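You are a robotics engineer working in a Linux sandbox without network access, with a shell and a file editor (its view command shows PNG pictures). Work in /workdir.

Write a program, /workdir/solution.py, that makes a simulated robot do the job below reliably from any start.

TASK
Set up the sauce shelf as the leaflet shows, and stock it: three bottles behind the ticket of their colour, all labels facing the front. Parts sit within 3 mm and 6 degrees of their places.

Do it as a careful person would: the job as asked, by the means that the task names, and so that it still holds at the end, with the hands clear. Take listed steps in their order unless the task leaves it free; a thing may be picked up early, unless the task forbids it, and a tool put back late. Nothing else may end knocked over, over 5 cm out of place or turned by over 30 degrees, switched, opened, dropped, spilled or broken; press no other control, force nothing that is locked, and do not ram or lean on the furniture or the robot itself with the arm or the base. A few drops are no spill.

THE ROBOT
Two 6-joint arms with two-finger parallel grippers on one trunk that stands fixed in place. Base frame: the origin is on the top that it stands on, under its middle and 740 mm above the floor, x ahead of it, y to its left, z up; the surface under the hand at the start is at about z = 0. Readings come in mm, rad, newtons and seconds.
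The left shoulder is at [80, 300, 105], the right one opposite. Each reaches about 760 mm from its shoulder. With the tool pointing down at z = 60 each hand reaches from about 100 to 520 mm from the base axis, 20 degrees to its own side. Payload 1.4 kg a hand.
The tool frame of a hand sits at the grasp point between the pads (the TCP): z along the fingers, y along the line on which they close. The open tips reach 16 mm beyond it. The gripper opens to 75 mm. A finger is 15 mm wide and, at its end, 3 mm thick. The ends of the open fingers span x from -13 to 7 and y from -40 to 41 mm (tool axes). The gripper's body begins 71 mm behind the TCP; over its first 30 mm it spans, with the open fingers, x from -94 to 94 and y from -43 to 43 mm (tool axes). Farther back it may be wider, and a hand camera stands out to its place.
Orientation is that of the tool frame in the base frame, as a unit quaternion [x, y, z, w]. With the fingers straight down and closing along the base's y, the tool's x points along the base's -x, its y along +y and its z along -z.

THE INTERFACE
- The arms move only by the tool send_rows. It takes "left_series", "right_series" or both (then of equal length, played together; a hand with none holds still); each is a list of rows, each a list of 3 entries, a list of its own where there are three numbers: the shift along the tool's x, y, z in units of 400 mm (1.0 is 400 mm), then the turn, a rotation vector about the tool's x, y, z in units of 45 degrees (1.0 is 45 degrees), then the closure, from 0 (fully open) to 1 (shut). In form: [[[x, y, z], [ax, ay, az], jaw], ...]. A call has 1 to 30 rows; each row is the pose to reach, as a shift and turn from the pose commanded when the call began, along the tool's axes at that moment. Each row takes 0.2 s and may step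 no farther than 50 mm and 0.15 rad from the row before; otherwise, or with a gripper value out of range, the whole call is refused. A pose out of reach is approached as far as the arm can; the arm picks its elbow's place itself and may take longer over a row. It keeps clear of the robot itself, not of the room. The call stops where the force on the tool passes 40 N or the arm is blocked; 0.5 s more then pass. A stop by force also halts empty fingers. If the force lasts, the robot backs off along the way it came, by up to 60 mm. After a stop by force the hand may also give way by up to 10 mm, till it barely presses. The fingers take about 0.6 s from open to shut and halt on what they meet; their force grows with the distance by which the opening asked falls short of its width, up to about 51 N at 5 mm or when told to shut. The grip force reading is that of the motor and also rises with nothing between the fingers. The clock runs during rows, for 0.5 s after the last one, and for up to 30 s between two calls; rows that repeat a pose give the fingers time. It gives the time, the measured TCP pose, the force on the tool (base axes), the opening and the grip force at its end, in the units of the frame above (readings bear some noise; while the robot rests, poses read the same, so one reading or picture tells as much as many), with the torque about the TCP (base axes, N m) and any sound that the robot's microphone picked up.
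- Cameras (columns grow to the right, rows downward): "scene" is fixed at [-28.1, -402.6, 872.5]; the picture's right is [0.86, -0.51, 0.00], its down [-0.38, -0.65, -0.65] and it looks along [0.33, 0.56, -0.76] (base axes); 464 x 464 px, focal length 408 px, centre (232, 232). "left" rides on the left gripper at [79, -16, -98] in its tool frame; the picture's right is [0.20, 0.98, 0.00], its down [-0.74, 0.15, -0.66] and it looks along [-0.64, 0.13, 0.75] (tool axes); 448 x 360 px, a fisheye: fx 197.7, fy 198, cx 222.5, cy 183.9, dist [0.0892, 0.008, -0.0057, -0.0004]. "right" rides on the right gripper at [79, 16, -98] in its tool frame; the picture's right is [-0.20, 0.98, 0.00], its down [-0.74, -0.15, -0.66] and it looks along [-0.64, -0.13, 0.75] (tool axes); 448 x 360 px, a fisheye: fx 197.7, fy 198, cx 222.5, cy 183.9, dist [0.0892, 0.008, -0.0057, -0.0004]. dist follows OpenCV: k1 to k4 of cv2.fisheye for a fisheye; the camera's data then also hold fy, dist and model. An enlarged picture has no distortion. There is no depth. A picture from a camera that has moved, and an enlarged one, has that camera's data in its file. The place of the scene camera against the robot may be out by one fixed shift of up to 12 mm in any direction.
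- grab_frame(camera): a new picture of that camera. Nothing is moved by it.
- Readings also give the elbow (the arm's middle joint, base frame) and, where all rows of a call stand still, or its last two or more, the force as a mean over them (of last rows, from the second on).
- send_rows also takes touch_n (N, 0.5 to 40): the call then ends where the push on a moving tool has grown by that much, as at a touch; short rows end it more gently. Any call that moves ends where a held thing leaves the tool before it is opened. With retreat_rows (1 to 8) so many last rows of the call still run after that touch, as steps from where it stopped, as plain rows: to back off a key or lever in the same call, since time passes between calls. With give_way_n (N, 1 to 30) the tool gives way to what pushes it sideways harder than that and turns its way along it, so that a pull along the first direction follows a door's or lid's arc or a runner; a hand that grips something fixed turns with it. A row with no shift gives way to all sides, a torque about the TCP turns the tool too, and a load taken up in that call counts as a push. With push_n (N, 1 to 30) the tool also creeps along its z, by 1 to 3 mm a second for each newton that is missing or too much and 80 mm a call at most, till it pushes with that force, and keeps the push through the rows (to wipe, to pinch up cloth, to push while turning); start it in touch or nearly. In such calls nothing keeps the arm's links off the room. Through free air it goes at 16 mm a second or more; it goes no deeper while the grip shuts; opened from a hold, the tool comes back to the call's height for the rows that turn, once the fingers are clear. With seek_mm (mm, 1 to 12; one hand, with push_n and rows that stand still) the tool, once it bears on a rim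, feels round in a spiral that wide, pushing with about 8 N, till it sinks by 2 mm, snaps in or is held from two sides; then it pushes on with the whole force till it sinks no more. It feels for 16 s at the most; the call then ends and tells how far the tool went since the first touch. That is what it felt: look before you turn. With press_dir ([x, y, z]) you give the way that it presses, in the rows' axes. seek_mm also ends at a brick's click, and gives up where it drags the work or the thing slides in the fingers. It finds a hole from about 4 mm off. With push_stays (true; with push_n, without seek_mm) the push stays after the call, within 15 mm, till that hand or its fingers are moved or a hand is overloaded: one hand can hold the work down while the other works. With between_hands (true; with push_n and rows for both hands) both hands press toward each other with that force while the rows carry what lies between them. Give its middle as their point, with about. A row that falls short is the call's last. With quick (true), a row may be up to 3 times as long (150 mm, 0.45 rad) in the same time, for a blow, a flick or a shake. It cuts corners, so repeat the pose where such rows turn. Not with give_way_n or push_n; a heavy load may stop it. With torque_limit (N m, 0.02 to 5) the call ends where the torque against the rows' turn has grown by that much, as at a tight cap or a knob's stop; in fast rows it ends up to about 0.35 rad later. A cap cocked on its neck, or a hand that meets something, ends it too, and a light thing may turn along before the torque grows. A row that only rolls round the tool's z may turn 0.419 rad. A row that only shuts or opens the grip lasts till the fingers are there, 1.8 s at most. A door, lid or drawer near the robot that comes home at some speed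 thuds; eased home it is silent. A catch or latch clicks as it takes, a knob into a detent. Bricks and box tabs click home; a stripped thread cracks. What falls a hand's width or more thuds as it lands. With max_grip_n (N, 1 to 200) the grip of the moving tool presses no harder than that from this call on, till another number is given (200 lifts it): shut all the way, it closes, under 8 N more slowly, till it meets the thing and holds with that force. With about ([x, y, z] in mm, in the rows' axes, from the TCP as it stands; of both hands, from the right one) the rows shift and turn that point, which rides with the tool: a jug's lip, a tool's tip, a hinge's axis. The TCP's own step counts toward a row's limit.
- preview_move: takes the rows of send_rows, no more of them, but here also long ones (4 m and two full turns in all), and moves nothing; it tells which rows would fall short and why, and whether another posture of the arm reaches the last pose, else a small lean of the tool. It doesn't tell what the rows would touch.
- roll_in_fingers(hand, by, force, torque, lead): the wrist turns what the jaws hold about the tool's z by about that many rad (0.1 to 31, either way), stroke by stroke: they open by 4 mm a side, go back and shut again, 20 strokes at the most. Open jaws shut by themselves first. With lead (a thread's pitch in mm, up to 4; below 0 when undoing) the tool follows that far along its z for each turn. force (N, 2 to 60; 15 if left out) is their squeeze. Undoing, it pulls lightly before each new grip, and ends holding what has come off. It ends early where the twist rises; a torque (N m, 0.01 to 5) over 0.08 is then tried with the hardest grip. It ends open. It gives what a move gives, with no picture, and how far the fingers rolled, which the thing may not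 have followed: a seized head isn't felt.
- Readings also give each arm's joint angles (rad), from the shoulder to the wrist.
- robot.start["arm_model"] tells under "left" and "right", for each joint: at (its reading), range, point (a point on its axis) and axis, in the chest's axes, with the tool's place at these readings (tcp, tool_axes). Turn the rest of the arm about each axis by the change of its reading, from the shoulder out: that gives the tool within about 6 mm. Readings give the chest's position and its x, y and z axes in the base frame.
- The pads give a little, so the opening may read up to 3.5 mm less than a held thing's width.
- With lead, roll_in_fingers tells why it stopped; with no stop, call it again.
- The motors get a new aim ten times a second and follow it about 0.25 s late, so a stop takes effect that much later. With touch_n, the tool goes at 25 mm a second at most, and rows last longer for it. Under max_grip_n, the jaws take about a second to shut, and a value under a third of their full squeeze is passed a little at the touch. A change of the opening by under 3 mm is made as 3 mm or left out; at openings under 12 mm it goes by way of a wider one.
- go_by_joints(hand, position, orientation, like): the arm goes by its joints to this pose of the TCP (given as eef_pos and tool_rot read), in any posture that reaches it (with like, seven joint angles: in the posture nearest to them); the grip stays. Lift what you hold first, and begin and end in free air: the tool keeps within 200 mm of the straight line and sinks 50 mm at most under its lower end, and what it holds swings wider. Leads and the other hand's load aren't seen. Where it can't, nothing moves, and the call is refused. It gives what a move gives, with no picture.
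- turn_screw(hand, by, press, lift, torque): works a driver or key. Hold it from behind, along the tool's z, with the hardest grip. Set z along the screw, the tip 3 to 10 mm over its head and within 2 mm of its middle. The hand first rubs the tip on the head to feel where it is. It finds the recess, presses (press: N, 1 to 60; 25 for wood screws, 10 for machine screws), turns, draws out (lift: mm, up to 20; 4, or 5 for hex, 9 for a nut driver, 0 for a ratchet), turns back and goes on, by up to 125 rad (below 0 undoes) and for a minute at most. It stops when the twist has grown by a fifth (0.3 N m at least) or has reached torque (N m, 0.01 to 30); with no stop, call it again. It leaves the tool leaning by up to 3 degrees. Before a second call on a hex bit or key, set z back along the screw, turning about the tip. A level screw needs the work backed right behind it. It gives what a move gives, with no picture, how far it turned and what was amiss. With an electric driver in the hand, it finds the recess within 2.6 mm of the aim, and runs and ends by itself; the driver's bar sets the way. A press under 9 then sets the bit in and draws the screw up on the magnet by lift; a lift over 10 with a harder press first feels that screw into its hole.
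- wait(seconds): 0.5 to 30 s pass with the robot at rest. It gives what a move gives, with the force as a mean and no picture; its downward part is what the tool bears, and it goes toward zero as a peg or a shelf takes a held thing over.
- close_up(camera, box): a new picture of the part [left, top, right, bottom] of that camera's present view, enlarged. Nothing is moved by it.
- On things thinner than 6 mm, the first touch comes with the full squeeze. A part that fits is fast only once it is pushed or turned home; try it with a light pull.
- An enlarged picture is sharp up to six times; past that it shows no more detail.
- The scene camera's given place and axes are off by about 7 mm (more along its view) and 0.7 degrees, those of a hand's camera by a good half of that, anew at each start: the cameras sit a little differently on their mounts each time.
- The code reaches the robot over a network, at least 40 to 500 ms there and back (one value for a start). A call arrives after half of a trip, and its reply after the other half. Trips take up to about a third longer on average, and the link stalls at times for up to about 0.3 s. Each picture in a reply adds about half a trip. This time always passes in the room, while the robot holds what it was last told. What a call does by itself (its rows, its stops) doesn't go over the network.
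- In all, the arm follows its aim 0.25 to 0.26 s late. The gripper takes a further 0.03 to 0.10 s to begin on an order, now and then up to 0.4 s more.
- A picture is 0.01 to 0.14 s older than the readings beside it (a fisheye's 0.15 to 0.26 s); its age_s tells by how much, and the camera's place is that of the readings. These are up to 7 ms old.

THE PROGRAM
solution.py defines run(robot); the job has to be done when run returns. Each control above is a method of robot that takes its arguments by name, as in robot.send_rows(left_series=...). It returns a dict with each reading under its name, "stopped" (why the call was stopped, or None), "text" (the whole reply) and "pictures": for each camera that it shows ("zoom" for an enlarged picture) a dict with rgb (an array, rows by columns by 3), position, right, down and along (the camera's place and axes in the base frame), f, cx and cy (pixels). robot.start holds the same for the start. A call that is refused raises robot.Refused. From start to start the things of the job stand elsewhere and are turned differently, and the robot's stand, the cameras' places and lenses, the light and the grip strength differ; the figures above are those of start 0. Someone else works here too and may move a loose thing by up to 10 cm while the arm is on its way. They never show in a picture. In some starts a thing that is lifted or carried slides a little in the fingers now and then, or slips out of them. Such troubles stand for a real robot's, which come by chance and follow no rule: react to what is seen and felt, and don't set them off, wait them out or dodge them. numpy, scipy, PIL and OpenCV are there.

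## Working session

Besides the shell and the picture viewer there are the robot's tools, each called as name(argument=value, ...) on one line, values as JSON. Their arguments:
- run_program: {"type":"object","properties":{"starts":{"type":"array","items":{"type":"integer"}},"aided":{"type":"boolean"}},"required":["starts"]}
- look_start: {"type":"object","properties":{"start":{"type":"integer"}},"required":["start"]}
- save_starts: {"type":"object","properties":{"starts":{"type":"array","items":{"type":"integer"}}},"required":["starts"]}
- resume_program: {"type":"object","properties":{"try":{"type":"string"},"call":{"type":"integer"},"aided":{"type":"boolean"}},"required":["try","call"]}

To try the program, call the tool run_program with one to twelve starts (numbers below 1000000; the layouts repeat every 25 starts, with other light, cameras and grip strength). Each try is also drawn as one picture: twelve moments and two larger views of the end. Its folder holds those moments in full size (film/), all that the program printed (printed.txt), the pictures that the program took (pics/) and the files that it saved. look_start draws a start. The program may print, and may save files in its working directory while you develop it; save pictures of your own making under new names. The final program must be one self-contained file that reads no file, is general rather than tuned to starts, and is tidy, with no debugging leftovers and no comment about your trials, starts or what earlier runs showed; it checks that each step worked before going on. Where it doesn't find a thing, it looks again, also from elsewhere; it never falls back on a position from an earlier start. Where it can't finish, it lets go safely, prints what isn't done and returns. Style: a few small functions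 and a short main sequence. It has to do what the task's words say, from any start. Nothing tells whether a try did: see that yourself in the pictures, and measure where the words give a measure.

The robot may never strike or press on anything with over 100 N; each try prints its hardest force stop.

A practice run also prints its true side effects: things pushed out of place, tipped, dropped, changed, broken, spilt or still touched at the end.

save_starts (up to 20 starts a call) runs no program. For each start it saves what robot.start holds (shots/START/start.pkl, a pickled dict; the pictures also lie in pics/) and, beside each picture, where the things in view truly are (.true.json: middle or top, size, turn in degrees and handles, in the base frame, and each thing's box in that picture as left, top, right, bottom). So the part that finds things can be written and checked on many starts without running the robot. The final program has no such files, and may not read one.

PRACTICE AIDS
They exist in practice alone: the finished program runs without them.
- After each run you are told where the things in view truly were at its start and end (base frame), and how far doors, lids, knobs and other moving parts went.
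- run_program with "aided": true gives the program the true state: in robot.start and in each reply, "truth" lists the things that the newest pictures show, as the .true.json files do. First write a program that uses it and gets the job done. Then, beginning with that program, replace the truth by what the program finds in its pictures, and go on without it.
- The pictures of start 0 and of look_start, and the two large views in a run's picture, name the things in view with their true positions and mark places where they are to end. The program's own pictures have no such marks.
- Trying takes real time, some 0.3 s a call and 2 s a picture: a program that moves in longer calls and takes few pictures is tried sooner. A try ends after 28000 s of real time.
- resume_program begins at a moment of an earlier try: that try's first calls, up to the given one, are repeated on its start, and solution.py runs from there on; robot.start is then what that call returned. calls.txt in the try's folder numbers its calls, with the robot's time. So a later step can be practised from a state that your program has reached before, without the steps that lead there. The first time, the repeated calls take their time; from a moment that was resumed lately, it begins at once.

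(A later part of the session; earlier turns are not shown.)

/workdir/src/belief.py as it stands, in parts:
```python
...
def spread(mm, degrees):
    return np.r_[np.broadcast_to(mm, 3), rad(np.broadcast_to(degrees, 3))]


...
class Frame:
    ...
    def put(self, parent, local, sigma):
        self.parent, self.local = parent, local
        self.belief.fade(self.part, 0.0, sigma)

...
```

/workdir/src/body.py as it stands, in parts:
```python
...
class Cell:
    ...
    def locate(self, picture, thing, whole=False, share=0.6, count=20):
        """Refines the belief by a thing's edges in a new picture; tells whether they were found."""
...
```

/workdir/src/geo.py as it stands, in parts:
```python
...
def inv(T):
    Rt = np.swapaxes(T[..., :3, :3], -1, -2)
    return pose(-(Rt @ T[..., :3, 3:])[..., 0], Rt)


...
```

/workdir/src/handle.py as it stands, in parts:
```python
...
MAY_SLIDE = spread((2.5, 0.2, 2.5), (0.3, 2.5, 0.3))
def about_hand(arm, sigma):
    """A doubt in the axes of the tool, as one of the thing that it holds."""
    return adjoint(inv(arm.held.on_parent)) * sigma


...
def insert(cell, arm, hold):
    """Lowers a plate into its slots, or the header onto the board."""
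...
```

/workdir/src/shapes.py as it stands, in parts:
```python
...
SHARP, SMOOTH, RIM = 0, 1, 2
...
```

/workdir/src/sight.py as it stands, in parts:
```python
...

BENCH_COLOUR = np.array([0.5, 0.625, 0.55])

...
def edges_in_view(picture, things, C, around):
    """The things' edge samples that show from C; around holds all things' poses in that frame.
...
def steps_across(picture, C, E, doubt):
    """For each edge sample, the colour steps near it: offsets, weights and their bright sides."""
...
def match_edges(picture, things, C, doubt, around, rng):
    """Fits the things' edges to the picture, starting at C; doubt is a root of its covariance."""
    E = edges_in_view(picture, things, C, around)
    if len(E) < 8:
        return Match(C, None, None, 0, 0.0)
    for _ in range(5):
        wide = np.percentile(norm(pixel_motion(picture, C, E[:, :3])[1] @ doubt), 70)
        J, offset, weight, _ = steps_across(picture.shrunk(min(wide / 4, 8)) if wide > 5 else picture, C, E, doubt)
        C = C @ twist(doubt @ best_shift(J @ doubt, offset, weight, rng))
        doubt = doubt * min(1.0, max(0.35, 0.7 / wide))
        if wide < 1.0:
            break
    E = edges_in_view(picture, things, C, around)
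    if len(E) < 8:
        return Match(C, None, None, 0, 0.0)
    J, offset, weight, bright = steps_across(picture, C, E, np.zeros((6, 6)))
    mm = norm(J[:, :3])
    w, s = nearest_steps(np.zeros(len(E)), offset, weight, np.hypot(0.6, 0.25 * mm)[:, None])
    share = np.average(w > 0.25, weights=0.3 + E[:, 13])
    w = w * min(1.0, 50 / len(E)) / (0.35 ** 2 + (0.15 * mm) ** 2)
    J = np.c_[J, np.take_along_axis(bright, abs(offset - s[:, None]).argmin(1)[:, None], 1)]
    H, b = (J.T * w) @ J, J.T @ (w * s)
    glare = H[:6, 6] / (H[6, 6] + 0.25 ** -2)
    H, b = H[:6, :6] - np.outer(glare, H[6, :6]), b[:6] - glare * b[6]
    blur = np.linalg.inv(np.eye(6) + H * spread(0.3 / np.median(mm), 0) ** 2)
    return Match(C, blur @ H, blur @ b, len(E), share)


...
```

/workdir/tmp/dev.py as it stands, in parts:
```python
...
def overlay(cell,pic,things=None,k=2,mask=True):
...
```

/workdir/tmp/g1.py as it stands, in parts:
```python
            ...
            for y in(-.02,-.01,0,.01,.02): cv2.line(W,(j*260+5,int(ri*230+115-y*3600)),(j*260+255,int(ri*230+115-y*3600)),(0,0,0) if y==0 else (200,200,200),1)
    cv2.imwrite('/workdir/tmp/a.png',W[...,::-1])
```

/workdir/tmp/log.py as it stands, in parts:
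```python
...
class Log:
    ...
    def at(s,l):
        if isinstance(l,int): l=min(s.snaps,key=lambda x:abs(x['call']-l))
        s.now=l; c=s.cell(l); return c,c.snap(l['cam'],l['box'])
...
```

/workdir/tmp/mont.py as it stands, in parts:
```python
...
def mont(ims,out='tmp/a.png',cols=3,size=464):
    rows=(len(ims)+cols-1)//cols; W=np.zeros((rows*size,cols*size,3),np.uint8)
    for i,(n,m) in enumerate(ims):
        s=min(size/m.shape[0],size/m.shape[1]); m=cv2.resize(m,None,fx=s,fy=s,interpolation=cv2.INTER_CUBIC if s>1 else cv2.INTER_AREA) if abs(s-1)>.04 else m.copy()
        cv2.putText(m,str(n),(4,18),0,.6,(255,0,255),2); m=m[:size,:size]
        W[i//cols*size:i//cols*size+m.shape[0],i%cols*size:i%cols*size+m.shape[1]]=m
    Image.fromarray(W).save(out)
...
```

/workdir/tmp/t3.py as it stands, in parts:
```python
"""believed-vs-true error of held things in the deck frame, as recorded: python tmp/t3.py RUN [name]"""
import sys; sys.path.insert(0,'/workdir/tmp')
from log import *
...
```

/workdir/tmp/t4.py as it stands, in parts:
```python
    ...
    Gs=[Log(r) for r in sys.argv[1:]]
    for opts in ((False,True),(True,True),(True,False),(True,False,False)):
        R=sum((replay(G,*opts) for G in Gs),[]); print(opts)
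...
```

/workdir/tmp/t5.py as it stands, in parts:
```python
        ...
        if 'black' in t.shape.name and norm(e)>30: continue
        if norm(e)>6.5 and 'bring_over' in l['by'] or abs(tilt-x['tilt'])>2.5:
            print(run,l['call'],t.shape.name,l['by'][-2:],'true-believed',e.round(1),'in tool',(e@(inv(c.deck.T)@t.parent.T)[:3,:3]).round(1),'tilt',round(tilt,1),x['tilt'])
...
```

```bash
cd /workdir && cp -r src old/src_ctx7 && python - <<'E'
s=open('src/sight.py').read()
old=s[s.index("    J = np.c_[J, np.take_along_axis(bright"):s.index("    blur = np.linalg.inv(np.eye(6) + H * spread")]
new='''    # Glare moves edges toward their dark side, and rounded corners move them inward.
    glare = np.take_along_axis(bright, abs(offset - s[:, None]).argmin(1)[:, None], 1)
    J = np.c_[J, 0.25 * glare, SWELL * (J[:, :3] * (E[:, 6:9] + E[:, 9:12])).sum(1) * (E[:, 12] != RIM)]
    H, b = (J.T * w) @ J, J.T @ (w * s)
    bias = H[:6, 6:] @ np.linalg.inv(H[6:, 6:] + np.eye(2))
    H, b = H[:6, :6] - bias @ H[6:, :6], b[:6] - bias @ b[6:]
'''
s=s.replace(old,new).replace("BENCH_COLOUR = np","SWELL = 0.2\nBENCH_COLOUR = np")
open('src/sight.py','w').write(s)
s=open('tmp/t4.py').read()
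s=s.replace("for opts in ((False,True),(True,True),(True,False),(True,False,False)):","for opts in ((False,True),(True,True)):")
open('tmp/t4.py','w').write(s)
E
(python tmp/t4.py 020_start4 020_start18 020_start0 > tmp/o1.txt &  python tmp/t4.py 020_start1 020_start9 020_start3 > tmp/o2.txt; wait); cat tmp/o1.txt; echo; cat tmp/o2.txt
```

```text
(False, True)
   divider 35 mean [ 0.3  0.2 -0.7] rms [0.5 0.5 1.2] max [0.9 1.3 2.2]
   board 37 mean [ 0.4 -0.2 -0.3] rms [0.9 0.6 2.8] max [2.1 1.8 8.5]
   header 7 mean [-0.7  0.4 -0.3] rms [1.2 0.5 1.1] max [1.6 1.1 2. ]
   fence 14 mean [-0.3  0.4  1.1] rms [0.5 0.5 1.1] max [1.1 1.  1.8]
   ticket 45 mean [ 2.1  0.8 -2.2] rms [2.4 0.9 2.4] max [4.3 1.5 4.2]
(True, True)
   divider 35 mean [ 0.3  0.2 -1.1] rms [0.5 0.4 1.5] max [0.9 1.3 3.3]
   board 37 mean [-0.3  0.5  0.6] rms [1.4 0.6 2.3] max [2.7 1.6 7.1]
   header 7 mean [-0.7  0.4 -0.3] rms [1.2 0.5 1.1] max [1.6 1.1 2. ]
   fence 14 mean [-0.   0.4  0.4] rms [0.7 0.6 0.5] max [2.  1.1 1. ]
   ticket 45 mean [ 1.8  0.7 -2.5] rms [1.9 0.8 2.6] max [3.6 1.4 3.8]

(False, True)
   divider 41 mean [ 0.2  0.1 -0.3] rms [0.4 0.4 1. ] max [0.9 0.9 3.4]
   board 33 mean [-0.7 -0.2 -2.1] rms [1.  0.7 2.8] max [2.3 1.6 5.1]
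   header 12 mean [-0.5  0.4  0.7] rms [1.  0.7 1.5] max [2.  1.3 3.2]
   fence 7 mean [ 0.2  0.6 -1.2] rms [0.5 0.7 1.4] max [1.  1.  2.3]
   ticket 37 mean [-2.   0.3 -2.8] rms [2.8 0.5 3.3] max [4.5 0.9 5.4]
   bottle 12 mean [-0.5  0.3  1. ] rms [1.  1.4 1.5] max [2.  3.1 3.2]
(True, True)
   divider 41 mean [ 0.4  0.1 -0.8] rms [0.6 0.5 1.2] max [1.7 1.  3.3]
   board 33 mean [-0.7  0.2 -3.1] rms [1.6 0.8 3.6] max [3.3 2.1 5.6]
   header 12 mean [-0.5  0.4  0.7] rms [1.  0.7 1.5] max [2.  1.3 3.2]
   fence 7 mean [-0.2  0.6 -1.9] rms [0.3 0.7 2.1] max [0.4 1.1 3.4]
   ticket 37 mean [-1.8  0.4 -2.2] rms [2.4 0.5 2.5] max [3.6 1.  3.8]
   bottle 12 mean [-0.2 -0.3  0. ] rms [0.7 1.4 0.6] max [1.1 2.9 1.5]
```

```bash
cd /workdir && python - <<'E'
import sys; sys.path.insert(0,'/workdir/tmp')
from t3 import *
import sight
ims=[]
for run,call in (('020_start4',552),('020_start4',439),('020_start9',437),('020_start18',442)):
    G=Log(run); l=min([l for l in G.snaps if 'bring_over' in l['by'] and 'glance' in l['by']],key=lambda l:abs(l['call']-call))
    c,p=G.at(l); t=next(a.held for a in c.arms.values() if a.held)
    s=about_hand(t.parent,MAY_SLIDE); c.belief.P[t.part,t.part]-=s@s.T
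    t.put(t.parent,t.local,about_hand(t.parent,spread((0.01,1,0.01),(0.8,0.01,0.8))))
    c.locate(p,t,count=14)
    C=inv(p.T)@t.T; E=edges_in_view(p,[t],C,{t:np.eye(4)}); J,off,w,br=steps_across(p,C,E,np.eye(6)*[.15,.15,.15,0,0,0])
    print(run,l['call'],t.shape.name,'eye',inv(C)[:3,3].round())
    if run=='020_start4' and call==552:
        for e,j,o,ww in zip(E,J,off,w): print('  ',e[:3].round(1),'dir',e[3:6].round(1),'n',(e[6:9]+e[9:12]).round(1),'out mm',(o[0]/(j[:3]@(e[6:9]+e[9:12]))).round(2),'px',o.round(1),ww.round(1))
    ims.append((l['call'],overlay(c,p,k=2,mask=False)))
mont(ims[:2],'tmp/a.png',cols=2,size=800)
E
```

```text
020_start4 552 green ticket eye [-99. -16. 111.]
   [-22.5  -1.5   0. ] dir [1. 0. 0.] n [ 0. -1. -1.] out mm -0.0 px [-0. -0.] [0. 0.]
   [-19.5  -1.5   0. ] dir [1. 0. 0.] n [ 0. -1. -1.] out mm -0.0 px [-0. -0.] [0. 0.]
   [-16.5  -1.5   0. ] dir [1. 0. 0.] n [ 0. -1. -1.] out mm 0.07 px [ 0.5 -0. ] [0.5 0. ]
   [-13.5  -1.5   0. ] dir [1. 0. 0.] n [ 0. -1. -1.] out mm 0.1 px [ 0.7 -0. ] [1. 0.]
   [-24.    0.8   0. ] dir [ 0. -1.  0.] n [-1.  0. -1.] out mm 0.0 px [ 0. -0.] [0. 0.]
   [-24.   -0.8   0. ] dir [ 0. -1.  0.] n [-1.  0. -1.] out mm -0.0 px [-0. -0.] [0. 0.]
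   [-12.   -1.5  -1.5] dir [ 0.  0. -1.] n [-1. -1.  0.] out mm -0.18 px [-0.9  1.9] [1.  0.7]
   [-12.   -1.5  -4.5] dir [ 0.  0. -1.] n [-1. -1.  0.] out mm -0.14 px [-0.7 -0. ] [1. 0.]
   [-12.   -1.5  -7.5] dir [ 0.  0. -1.] n [-1. -1.  0.] out mm 0.0 px [0. 0.] [0. 0.]
   [-24.    1.5  29.4] dir [ 0.  0. -1.] n [-1.  1.  0.] out mm -0.07 px [-0.6  1.8] [1. 0.]
   [-24.    1.5  26.4] dir [ 0.  0. -1.] n [-1.  1.  0.] out mm -0.06 px [-0.6  0. ] [1. 0.]
   [-24.    1.5  23.2] dir [ 0.  0. -1.] n [-1.  1.  0.] out mm -0.07 px [-0.6  2.4] [1. 0.]
   [-24.    1.5  20.2] dir [ 0.  0. -1.] n [-1.  1.  0.] out mm -0.08 px [-0.7 -0. ] [1. 0.]
   [-24.    1.5  17. ] dir [ 0.  0. -1.] n [-1.  1.  0.] out mm -0.07 px [-0.6  1.9] [1.  0.1]
   [-24.    1.5  14. ] dir [ 0.  0. -1.] n [-1.  1.  0.] out mm -0.07 px [-0.6  1.9] [1.  0.2]
   [-24.    1.5  10.9] dir [ 0.  0. -1.] n [-1.  1.  0.] out mm -0.08 px [-0.6  1.9] [1. 0.]
   [-24.    1.5   7.8] dir [ 0.  0. -1.] n [-1.  1.  0.] out mm -0.07 px [-0.5  0. ] [1. 0.]
   [-24.    1.5   4.6] dir [ 0.  0. -1.] n [-1.  1.  0.] out mm -0.08 px [-0.6  1.9] [1. 0.]
   [-24.    1.5   1.6] dir [ 0.  0. -1.] n [-1.  1.  0.] out mm -0.0 px [-0.  0.] [0. 0.]
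   [-24.   -1.5  29.4] dir [ 0.  0. -1.] n [-1. -1.  0.] out mm -0.06 px [-0.4 -0. ] [0.9 0. ]
   [-24.   -1.5  26.4] dir [ 0.  0. -1.] n [-1. -1.  0.] out mm -0.07 px [-0.4  0. ] [1. 0.]
   [-24.   -1.5  23.2] dir [ 0.  0. -1.] n [-1. -1.  0.] out mm -0.09 px [-0.5 -0. ] [1. 0.]
   [-24.   -1.5  20.2] dir [ 0.  0. -1.] n [-1. -1.  0.] out mm -0.08 px [-0.4  0. ] [1. 0.]
   [-24.   -1.5  17. ] dir [ 0.  0. -1.] n [-1. -1.  0.] out mm -0.09 px [-0.5 -0. ] [1. 0.]
   [-24.   -1.5  14. ] dir [ 0.  0. -1.] n [-1. -1.  0.] out mm -0.08 px [-0.5  0. ] [1. 0.]
   [-24.   -1.5  10.9] dir [ 0.  0. -1.] n [-1. -1.  0.] out mm -0.09 px [-0.5 -0. ] [1. 0.]
   [-24.   -1.5   7.8] dir [ 0.  0. -1.] n [-1. -1.  0.] out mm -0.09 px [-0.5  2.6] [1.  0.9]
   [-24.   -1.5   4.6] dir [ 0.  0. -1.] n [-1. -1.  0.] out mm -0.18 px [-0.9 -0. ] [1. 0.]
   [-24.   -1.5   1.6] dir [ 0.  0. -1.] n [-1. -1.  0.] out mm -0.0 px [-0. -0.] [0. 0.]
020_start4 439 yellow ticket eye [-83. -16. 127.]
020_start9 440 yellow ticket eye [ 92. -15. 112.]
020_start18 441 green ticket eye [-92. -12. 110.]
```

View /workdir/tmp/a.png

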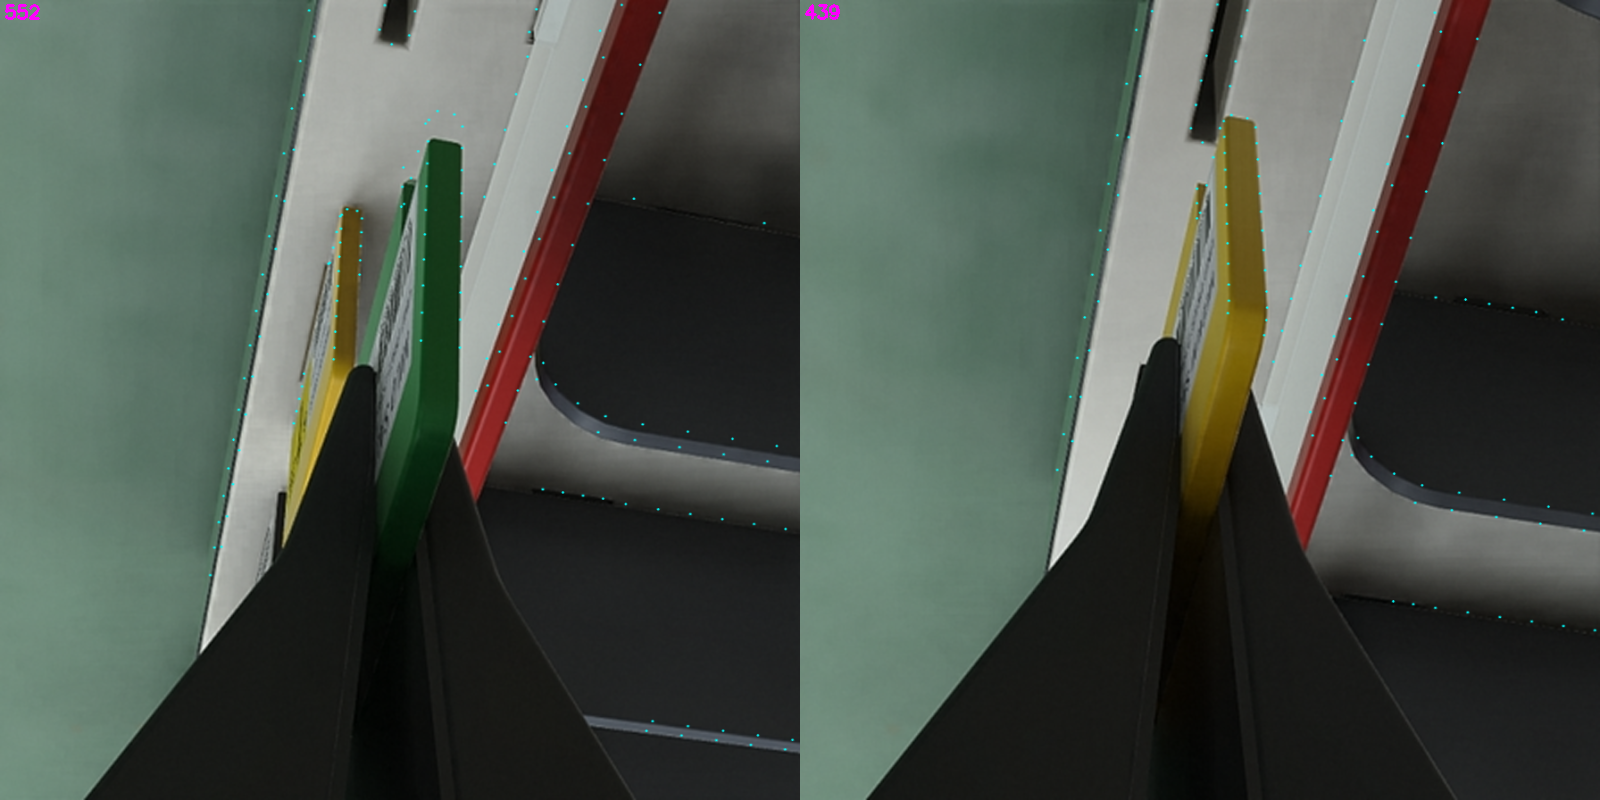

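```bash
cd /workdir && ls && wc -l src/*.py && cat build.py
```

```text
build.py
old
pics
runs
shots
solution.py
src
start0
tmp
   71 src/belief.py
  191 src/body.py
  158 src/geo.py
  196 src/handle.py
   80 src/job.py
   80 src/label.py
  142 src/motion.py
  237 src/plan.py
  129 src/room.py
  143 src/shapes.py
  264 src/sight.py
  257 src/survey.py
 1948 total
"""Concatenates src/*.py into solution.py.  python build.py [dev main_module]"""
import re, sys
ORDER = "geo shapes belief sight body label room motion survey plan handle job".split()
import os
def text(name):
    s = open(f"/workdir/src/{name}.py").read()
    return re.sub(r"^from (%s) import \*\n+" % "|".join(ORDER), "", s, flags=re.M).rstrip() + "\n"
parts = [text(n) for n in ORDER if os.path.exists(f"/workdir/src/{n}.py")]
head = open("/workdir/src/head.txt").read() if os.path.exists("/workdir/src/head.txt") else ""
out = head + "\n\n".join(parts)
if len(sys.argv) > 1:
    out += "\n\n" + open("/workdir/tmp/recorder.py").read()
    for extra in sys.argv[2:]:
        out += "\n\n" + open(extra).read()
open("/workdir/solution.py", "w").write(out)
print(len(out.splitlines()), "lines")
```

```bash
cd /workdir && cat src/geo.py src/shapes.py src/belief.py
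```

```text
import contextlib
import copy
import itertools
from collections import namedtuple

import cv2
import numpy as np
from scipy.sparse import csr_matrix
from scipy.sparse.csgraph import dijkstra
from scipy.spatial.transform import Rotation

rad = np.radians


def turn(axis, angle):
    """Rotation matrices about base axis 0, 1 or 2; the angle may be an array."""
    angle = np.asarray(angle, float)
    out = np.zeros(angle.shape + (3, 3))
    i, j = (axis + 1) % 3, (axis + 2) % 3
    out[..., axis, axis] = 1
    out[..., i, i] = out[..., j, j] = np.cos(angle)
    out[..., j, i] = np.sin(angle)
    out[..., i, j] = -np.sin(angle)
    return out


def pose(p=(0, 0, 0), R=np.eye(3)):
    p, R = np.asarray(p, float), np.asarray(R, float)
    T = np.zeros(np.broadcast_shapes(p.shape[:-1], R.shape[:-2]) + (4, 4))
    T[..., :3, :3], T[..., :3, 3], T[..., 3, 3] = R, p, 1
    return T


def flat(x, y, yaw, z=0.0):
    return pose((x, y, z), turn(2, yaw))


def inv(T):
    Rt = np.swapaxes(T[..., :3, :3], -1, -2)
    return pose(-(Rt @ T[..., :3, 3:])[..., 0], Rt)


def carry(T, points):
    return np.asarray(points, float) @ np.swapaxes(T[..., :3, :3], -1, -2) + T[..., None, :3, 3]


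def at(T, point):
    return T[..., :3, :3] @ np.asarray(point, float) + T[..., :3, 3]


def twist(x):
    return pose(x[:3], Rotation.from_rotvec(x[3:6]).as_matrix())


def untwist(T):
    return np.r_[T[:3, 3], Rotation.from_matrix(T[:3, :3]).as_rotvec()]


def yaw_of(T):
    return np.arctan2(T[..., 1, 0], T[..., 0, 0])


def wrap(angle):
    return (angle + np.pi) % (2 * np.pi) - np.pi


def norm(v):
    return np.sqrt(np.einsum("...i,...i", v, v))


def ramp(value, zero, one):
    return np.clip((value - zero) / (one - zero), 0, 1)


def raised(T, height):
    return pose((0, 0, height)) @ T


def small_steps(T, others, size):
    """Twists, in the axes of T and per unit of size, to poses that are very near T."""
    D = inv(T) @ others
    return np.vstack([D[:, :3, 3].T, D[:, 2, 1], D[:, 0, 2], D[:, 1, 0]]) / size


def adjoint(T):
    """Turns a twist in the axes of T into one in the axes that T is given in."""
    out = np.zeros((6, 6))
    out[:3, :3] = out[3:, 3:] = T[:3, :3]
    out[:3, 3:] = np.cross(T[:3, 3], T[:3, :3].T).T
    return out


DOWN = np.diag([-1.0, 1.0, -1.0])
BASE = {"left": np.array([60.0, 300.0, 0.0]), "right": np.array([60.0, -300.0, 0.0])}
SHOULDER = np.array([20.0, 0.0, 105.0])
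UPPER, FORE, WRIST = 264.0, np.array([245.0, 0.0, 60.0]), 74.0
TCP_FROM_WRIST = np.array([44.0, 0.0, 166.3])
LOW = np.array([-2.58, -1.535, 0.035, -1.535, -1.535, -2.059])
HIGH = np.array([2.58, 2.059, 3.054, 1.535, 1.535, 2.059])


def joints_of(side, read):
    s = -1 if side == "left" else 1
    return np.array([s * read[0], read[1], read[3], read[4], s * (np.pi / 2 - read[5]), -s * read[6]])


def joints_to(side, q):
    s = -1 if side == "left" else 1
    return [s * q[0], q[1], 0.0, q[2], q[3], np.pi / 2 - s * q[4], -s * q[5]]


def chain(side, q):
    """Tool pose and the points of shoulder, elbow, wrist pitch, wrist centre and wrist motor."""
    q = np.asarray(q, float)
    pan = turn(2, q[..., 0])
    pitch = pan @ turn(1, q[..., 1] + q[..., 2] + q[..., 3] - np.pi)
    shoulder = BASE[side] + pan @ SHOULDER
    elbow = shoulder + (pan @ turn(1, q[..., 1]))[..., 2] * UPPER
    fore = elbow + pan @ turn(1, q[..., 1] + q[..., 2] - np.pi / 2) @ FORE
    wrist = fore - pitch[..., 2] * WRIST
    R = pitch @ turn(0, q[..., 4]) @ turn(2, q[..., 5]) @ DOWN
    points = np.stack([shoulder, elbow, fore, wrist, wrist + 68 * pitch[..., 0]], -2)
    return pose(wrist + R @ TCP_FROM_WRIST, R), points


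def fk(side, q):
    return chain(side, q)[0]


def jacobian(side, q):
    """Twist of the tool, in its own axes, per radian of each joint."""
    return small_steps(fk(side, q), fk(side, q + 1e-5 * np.eye(6)), 1e-5)


def ik(side, T):
    """Joint angles for tool poses, and how far (rad) they stay from the arm's limits."""
    R = T[..., :3, :3]
    w = T[..., :3, 3] - R @ TCP_FROM_WRIST - BASE[side]
    pan = np.arctan2(w[..., 1], w[..., 0])
    M = turn(2, -pan) @ R @ DOWN
    pitch = np.arctan2(M[..., 0, 2], M[..., 2, 2])
    yaw = -np.arcsin(np.clip(M[..., 1, 2], -1, 1))
    roll = np.arctan2(M[..., 1, 0], M[..., 1, 1])
    r = np.hypot(w[..., 0], w[..., 1]) - SHOULDER[0] + WRIST * np.sin(pitch)
    z = w[..., 2] - SHOULDER[2] + WRIST * np.cos(pitch)
    fore = np.linalg.norm(FORE)
    c = (r * r + z * z - UPPER ** 2 - fore ** 2) / (2 * UPPER * fore)
    bend = np.arccos(np.clip(c, -1, 1))
    lift = np.arctan2(r, z) - np.arctan2(fore * np.sin(bend), UPPER + fore * np.cos(bend))
    elbow = bend + np.arctan2(FORE[2], FORE[0])
    q = np.stack([pan, lift, elbow, pitch + np.pi - lift - elbow, yaw, roll], -1)
    margin = np.minimum(q - LOW, HIGH - q).min(-1)
    return q, np.minimum(margin, np.where(c < 1, 0.5 * (bend - 0.3), 0.85 - c))


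def tool_axes(heading, lean):
    """Fingers down, leaning ahead along the heading; the camera is behind them."""
    return turn(2, heading) @ turn(1, -np.asarray(lean, float)) @ DOWN
from geo import *

# A shape has boxes (middle, half size, corner radius) that fill it, samples of its edges
# (point, direction, two face normals, kind) and spots (point, colour, weight) of known colour.
Shape = namedtuple("Shape", "name boxes edges spots")
SHARP, SMOOTH, RIM = 0, 1, 2
WHITE, WOOD, RED, DARK, GREEN, YELLOW, BENCH, HOLE = range(8)
UP = np.array([0.0, 0.0, 1.0])


def box(low, high, radius=0.0):
    return [*np.add(low, high) / 2, *np.subtract(high, low) / 2, radius]


def spots(colour, weight, xs, ys, zs):
    points = list(itertools.product(xs, ys, zs))
    return [[*p, colour, weight / len(points)] for p in points]


def edge(a, b, n1, n2, kind, step):
    length = norm(b - a)
    count = max(1, round(length / step))
    return [[*(a + (b - a) * (i + 0.5) / count), *(b - a) / length, *n1, *n2, kind] for i in range(count)]


def prism(corners, low, high, step, axes=np.eye(3)):
    """Edges of an anticlockwise outline that is drawn out along the third of the axes."""
    points, along = np.asarray(corners, float) @ axes[:2], axes[2]
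    sides = np.roll(points, -1, 0) - points
    normals = np.cross(sides / norm(sides)[:, None], along)
    rows = []
    for a, side, n, before in zip(points, sides, normals, np.roll(normals, 1, 0)):
        rows += edge(a + low * along, a + side + low * along, n, -along, SHARP, step)
        rows += edge(a + high * along, a + side + high * along, n, along, SHARP, step)
        if np.cross(before, n) @ along > 0:
            kind = SMOOTH if before @ n > 0.8 else SHARP
            rows += edge(a + low * along, a + high * along, before, n, kind, min(step, (high - low) / 2))
    return rows


def rectangle(x0, y0, x1, y1):
    return [(x0, y0), (x1, y0), (x1, y1), (x0, y1)]


def arc(x, y, radius, angles):
    return [(x + radius * np.cos(a), y + radius * np.sin(a)) for a in rad(angles)]


def slotted(name, x, y0, y1, top, slots, colours):
    """A block with slots (x, y, length, width) in its top."""
    edges = prism(rectangle(-x, y0, x, y1), 0, top, 9)
    for sx, sy, length, width in slots:
        rim = np.c_[rectangle(sx - length / 2, sy - width / 2, sx + length / 2, sy + width / 2), [top] * 4]
        for a, b in zip(rim, np.roll(rim, -1, 0)):
            edges += edge(a, b, UP, np.cross(b - a, UP) / norm(b - a), RIM, max(3.5, norm(b - a) / 10))
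    return Shape(name, np.array([box((-x, y0, 0), (x, y1, top))]), np.array(edges), np.array(colours))


UPRIGHT = np.array([[1.0, 0, 0], [0, 0, 1], [0, -1, 0]])


def plate(name, half, thick, height, tabs, tab_half, tab, colours, corner=0.0, rail=0.0):
    """An upright plate; its origin is in the middle of the edge that it rests on."""
    foot = [(x + dx * tab_half, -dz * tab) for x in tabs for dx, dz in ((-1, 0), (-1, 1), (1, 1), (1, 0))]
    top = [(half, height - rail), (-half, height - rail)]
    if corner:
        top = arc(half - corner, height - corner, corner, [0, 22, 45, 68, 90])
        top += [(-x, z) for x, z in top[::-1]]
    edges = prism([(-half, 0)] + foot + [(half, 0)] + top, -thick / 2, thick / 2, min(6, half / 8), UPRIGHT)
    edges = [e for e in edges if (e[2] > 3 - tab or not tab) and not (rail and e[2] >= height - rail)]
    if rail:
        edges += prism(rectangle(-half, height - rail, half, height), -2, 2, 6, UPRIGHT)
    boxes = [box((-half, -thick / 2, 0), (half, thick / 2, height))]
    boxes += [box((x - tab_half, -thick / 2, -tab), (x + tab_half, thick / 2, 0)) for x in tabs]
    return Shape(name, np.array(boxes), np.array(edges), np.array(colours))


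def ticket(name, colour):
    return plate(name + " ticket", 24, 3, 34, [0], 12, 12, spots(colour, 1, (-18, -9, 0, 9, 18), [0], [31]), corner=3)


def bottle(name, colour):
    around = np.arange(0, 360, 12)
    body = [e for e in prism(arc(0, 0, 25, around), 20, 70, 10) if e[12] == SMOOTH]
    edges = body + prism(arc(0, 0, CAP_RADIUS, around), 103, 118.3, 4)
    colours = spots(colour, 1, (-10, 0, 10), (-10, 0, 10), [118]) + spots(RED, 0.3, [0], [0], (76, 84))
    colours += [[x, y, 118, colour, -0.08] for x, y in arc(0, 0, 27, np.arange(0, 360, 30))]
    boxes = [box((-r, -r, low), (r, r, high), r) for r, low, high in ((25, 0, 84), (22, 84, 96), (CAP_RADIUS, 96, 118))]
    return Shape(name + " bottle", np.array(boxes), np.array(edges), np.array(colours))


def leaflet():
    slope = pose(R=turn(0, -LEAFLET_LEAN))
    edges = prism(rectangle(-210, 0, 210, 297), -1, 1, 15, UPRIGHT @ slope[:3, :3].T)
    printed = spots(WHITE, 1, np.linspace(-200, 200, 9), [0], (10, 135, 288))
    printed += spots(WHITE, 0.5, (-200, -100, 48, 200), [0], (40, 100, 170))
    printed += spots(GREEN, 0.2, [92], [0], (45, 70, 95)) + spots(YELLOW, 0.2, [124], [0], (45, 70, 95))
    colours = [[*at(slope, s[:3]), *s[3:]] for s in printed]
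    colours += spots(WHITE, -1, np.linspace(-200, 200, 9), [-14], [0])
    colours += spots(BENCH, 0.3, (-228, 228), (5, 25), [0])
    steps = np.linspace(0, 297, 11)[:, None] * slope[:3, 2]
    boxes = [box((-212, a[1], 0), (212, 200, b[2])) for a, b in zip(steps, steps[1:])]
    return Shape("leaflet", np.array(boxes), np.array(edges), np.array(colours))


CAP_RADIUS, LEAFLET_LEAN = 18.7, rad(35)
DECK_TOP, RACK_TOP, HOLDER_TOP, POCKET = 36.0, 31.0, 19.0, 14.0
LANES = {"green": -64.0, "yellow": 0.0, "black": 64.0}
HUES = {"green": GREEN, "yellow": YELLOW, "black": DARK}
DIVIDER_X, DIVIDER_Y, BOARD_Y, FENCE_Y, TICKET_Y = (-96.0, -32.0, 32.0, 96.0), 7.5, 88.7, -73.0, -92.3
ROWS_Y = (59.5, 7.5, -44.5)
IN_RACK = {"divider": (-112.0, -78.0, -44.0, -10.0), "fence": 24.5, "header": 65.5, "board": 109.5}
IN_HOLDER = (-78.0, 0.0, 78.0)

DECK_SLOTS = ([(x, DIVIDER_Y + y, 4, 15) for x in DIVIDER_X for y in (-50, 50)]
              + [(x, y, *size) for x in (-64, 64) for y, size in ((BOARD_Y, (33, 6)), (FENCE_Y, (17, 4)))]
              + [(x, TICKET_Y, 25, 4) for x in LANES.values()])
DECK = slotted("deck", 110, -102.5, 102.5, DECK_TOP, DECK_SLOTS,
               spots(WHITE, 1, (-103, -50, 0, 50, 103), (-82, -20, 30, 96), [DECK_TOP])
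               + spots(WHITE, -0.4, (-124, 124), (-80, -30, 30, 80), [DECK_TOP])
               + spots(WHITE, -0.4, (-90, -30, 30, 90), (-116, 116), [DECK_TOP])
               + [[x, y, DECK_TOP, HOLE, 0.06] for x, y, _, _ in DECK_SLOTS])
RACK = slotted("rack", 109.3, -126, 125, RACK_TOP,
               [(x, y, 15, 4) for x in (-50, 50) for y in IN_RACK["divider"]]
               + [(x, IN_RACK[part], *size) for x in (-64, 64) for part, size in (("fence", (17, 4)), ("board", (33, 6)))]
               + [(0, IN_RACK["header"], 205, 13)],
               spots(WOOD, 1, (-102, 102), (-118, -80, -40, 0, 88, 118), [RACK_TOP])
               + spots(WOOD, 0.3, (-50, 0, 50), [-120], [RACK_TOP])
               + spots(WOOD, -0.5, (-135, 135), (-110, -50, 10, 70), [16])
               + spots(WOOD, -0.3, (-80, 0, 80), [-150], [16]))
HOLDER = slotted("holder", 105.5, -16, 16, HOLDER_TOP, [(x, 0, 25, 4) for x in IN_HOLDER],
                 spots(WOOD, 1, (-100, -45, -33, 33, 45, 100), (-9, 0, 9), [HOLDER_TOP])
                 + spots(BENCH, 0.6, (-100, -39, 39, 100), (-40, 40), [10])
                 + spots(BENCH, 0.3, (-120, 120), [0], [10]))
DIVIDER = plate("divider", 76, 3, 46, (-50, 50), 7, 12, spots(DARK, 0.2, (-65, -30, 0, 30, 65), [0], (15, 35)), corner=10)
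FENCE = plate("fence", 100, 3, 40, (-64, 64), 8, 12, spots(RED, 0.2, (-90, -45, 0, 45, 90), [0], [38]), rail=5)
BOARD = plate("board", 97, 5, 150, (-64, 64), 16, 24, spots(BENCH, -0.3, (-85, 0, 85), [0], (60, 135)))
HEADER = plate("header", 102, 12, 50, [], 0, 0, spots(RED, 0.5, (-92, -45, 0, 45, 92), [0], [48]))
TICKETS = {name: ticket(name, colour) for name, colour in HUES.items()}
ANY_TICKET = plate("ticket", 24, 3, 34, [0], 12, 12, spots(WOOD, -0.3, (-15, 0, 15), [0], [28]) + spots(BENCH, -0.3, (-15, 0, 15), [0], [28]), corner=3)
BOTTLES = {name: bottle(name, colour) for name, colour in HUES.items()}
LEAFLET = leaflet()
WEIGHTS = {"divider": 0.3, "fence": 0.3, "board": 1.2, "header": 0.8, **{b.name: 2.5 for b in BOTTLES.values()}}
from shapes import *


def spread(mm, degrees):
    return np.r_[np.broadcast_to(mm, 3), rad(np.broadcast_to(degrees, 3))]


class Belief:
    """One Kalman filter for all that is uncertain: joint errors, camera mounts and the things' poses."""

    def __init__(self):
        self.x, self.P = np.zeros(0), np.zeros((0, 0))

    def add(self, sigma):
        part = slice(len(self.x), len(self.x) + len(sigma))
        self.x, self.P = np.pad(self.x, (0, len(sigma))), np.pad(self.P, (0, len(sigma)))
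        self.fade(part, 0.0, sigma)
        return part

    def fade(self, part, keep, sigma):
        """Keeps this share of what is known of a part, and adds new doubt: spreads, or a root of a covariance."""
        sigma = np.diag(sigma) if np.ndim(sigma) == 1 else sigma
        self.x[part] *= keep
        self.P[part] *= keep
        self.P[:, part] *= keep
        self.P[part, part] += sigma @ sigma.T

    def between(self, viewer, thing):
        """The thing's pose in the viewer's frame, and its twist per unit of the state."""
        T = thing.T
        return inv(viewer.T) @ T, adjoint(inv(T)) @ (thing.screws() - viewer.screws())

    def update(self, viewer, thing, C, H, b):
        """Takes in a measurement: information H and gradient b of the pose near C."""
        start = self.x.copy()
        for _ in range(3):
            now, A = self.between(viewer, thing)
            off = untwist(inv(C) @ now) + A @ (start - self.x)
            gain = self.P @ A.T @ np.linalg.inv(np.eye(6) + H @ A @ self.P @ A.T)
            self.x = start + gain @ (b - H @ off)
        self.P = self.P - gain @ H @ A @ self.P
        self.P = (self.P + self.P.T) / 2


class Frame:
    """A pose on a parent frame (None is the bench), with a correction kept in the belief."""

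    def __init__(self, belief, parent, local, sigma, shape=None):
        self.belief, self.shape, self.part = belief, shape, belief.add(sigma)
        self.parent, self.local, self.labelled = parent, local, False

    def put(self, parent, local, sigma):
        self.parent, self.local = parent, local
        self.belief.fade(self.part, 0.0, sigma)

    def doubt(self, sigma):
        self.put(self.parent, self.on_parent, sigma)

    @property
    def on_parent(self):
        return self.local @ twist(self.belief.x[self.part])

    @property
    def T(self):
        return self.parent.T @ self.on_parent if self.parent else self.on_parent

    def screws(self):
        S = self.parent.screws() if self.parent else np.zeros((6, len(self.belief.x)))
        S[:, self.part] = adjoint(self.T)
        S[:3, self.part][:, :3] = (self.parent.T @ self.local if self.parent else self.local)[:3, :3]
        return S
```

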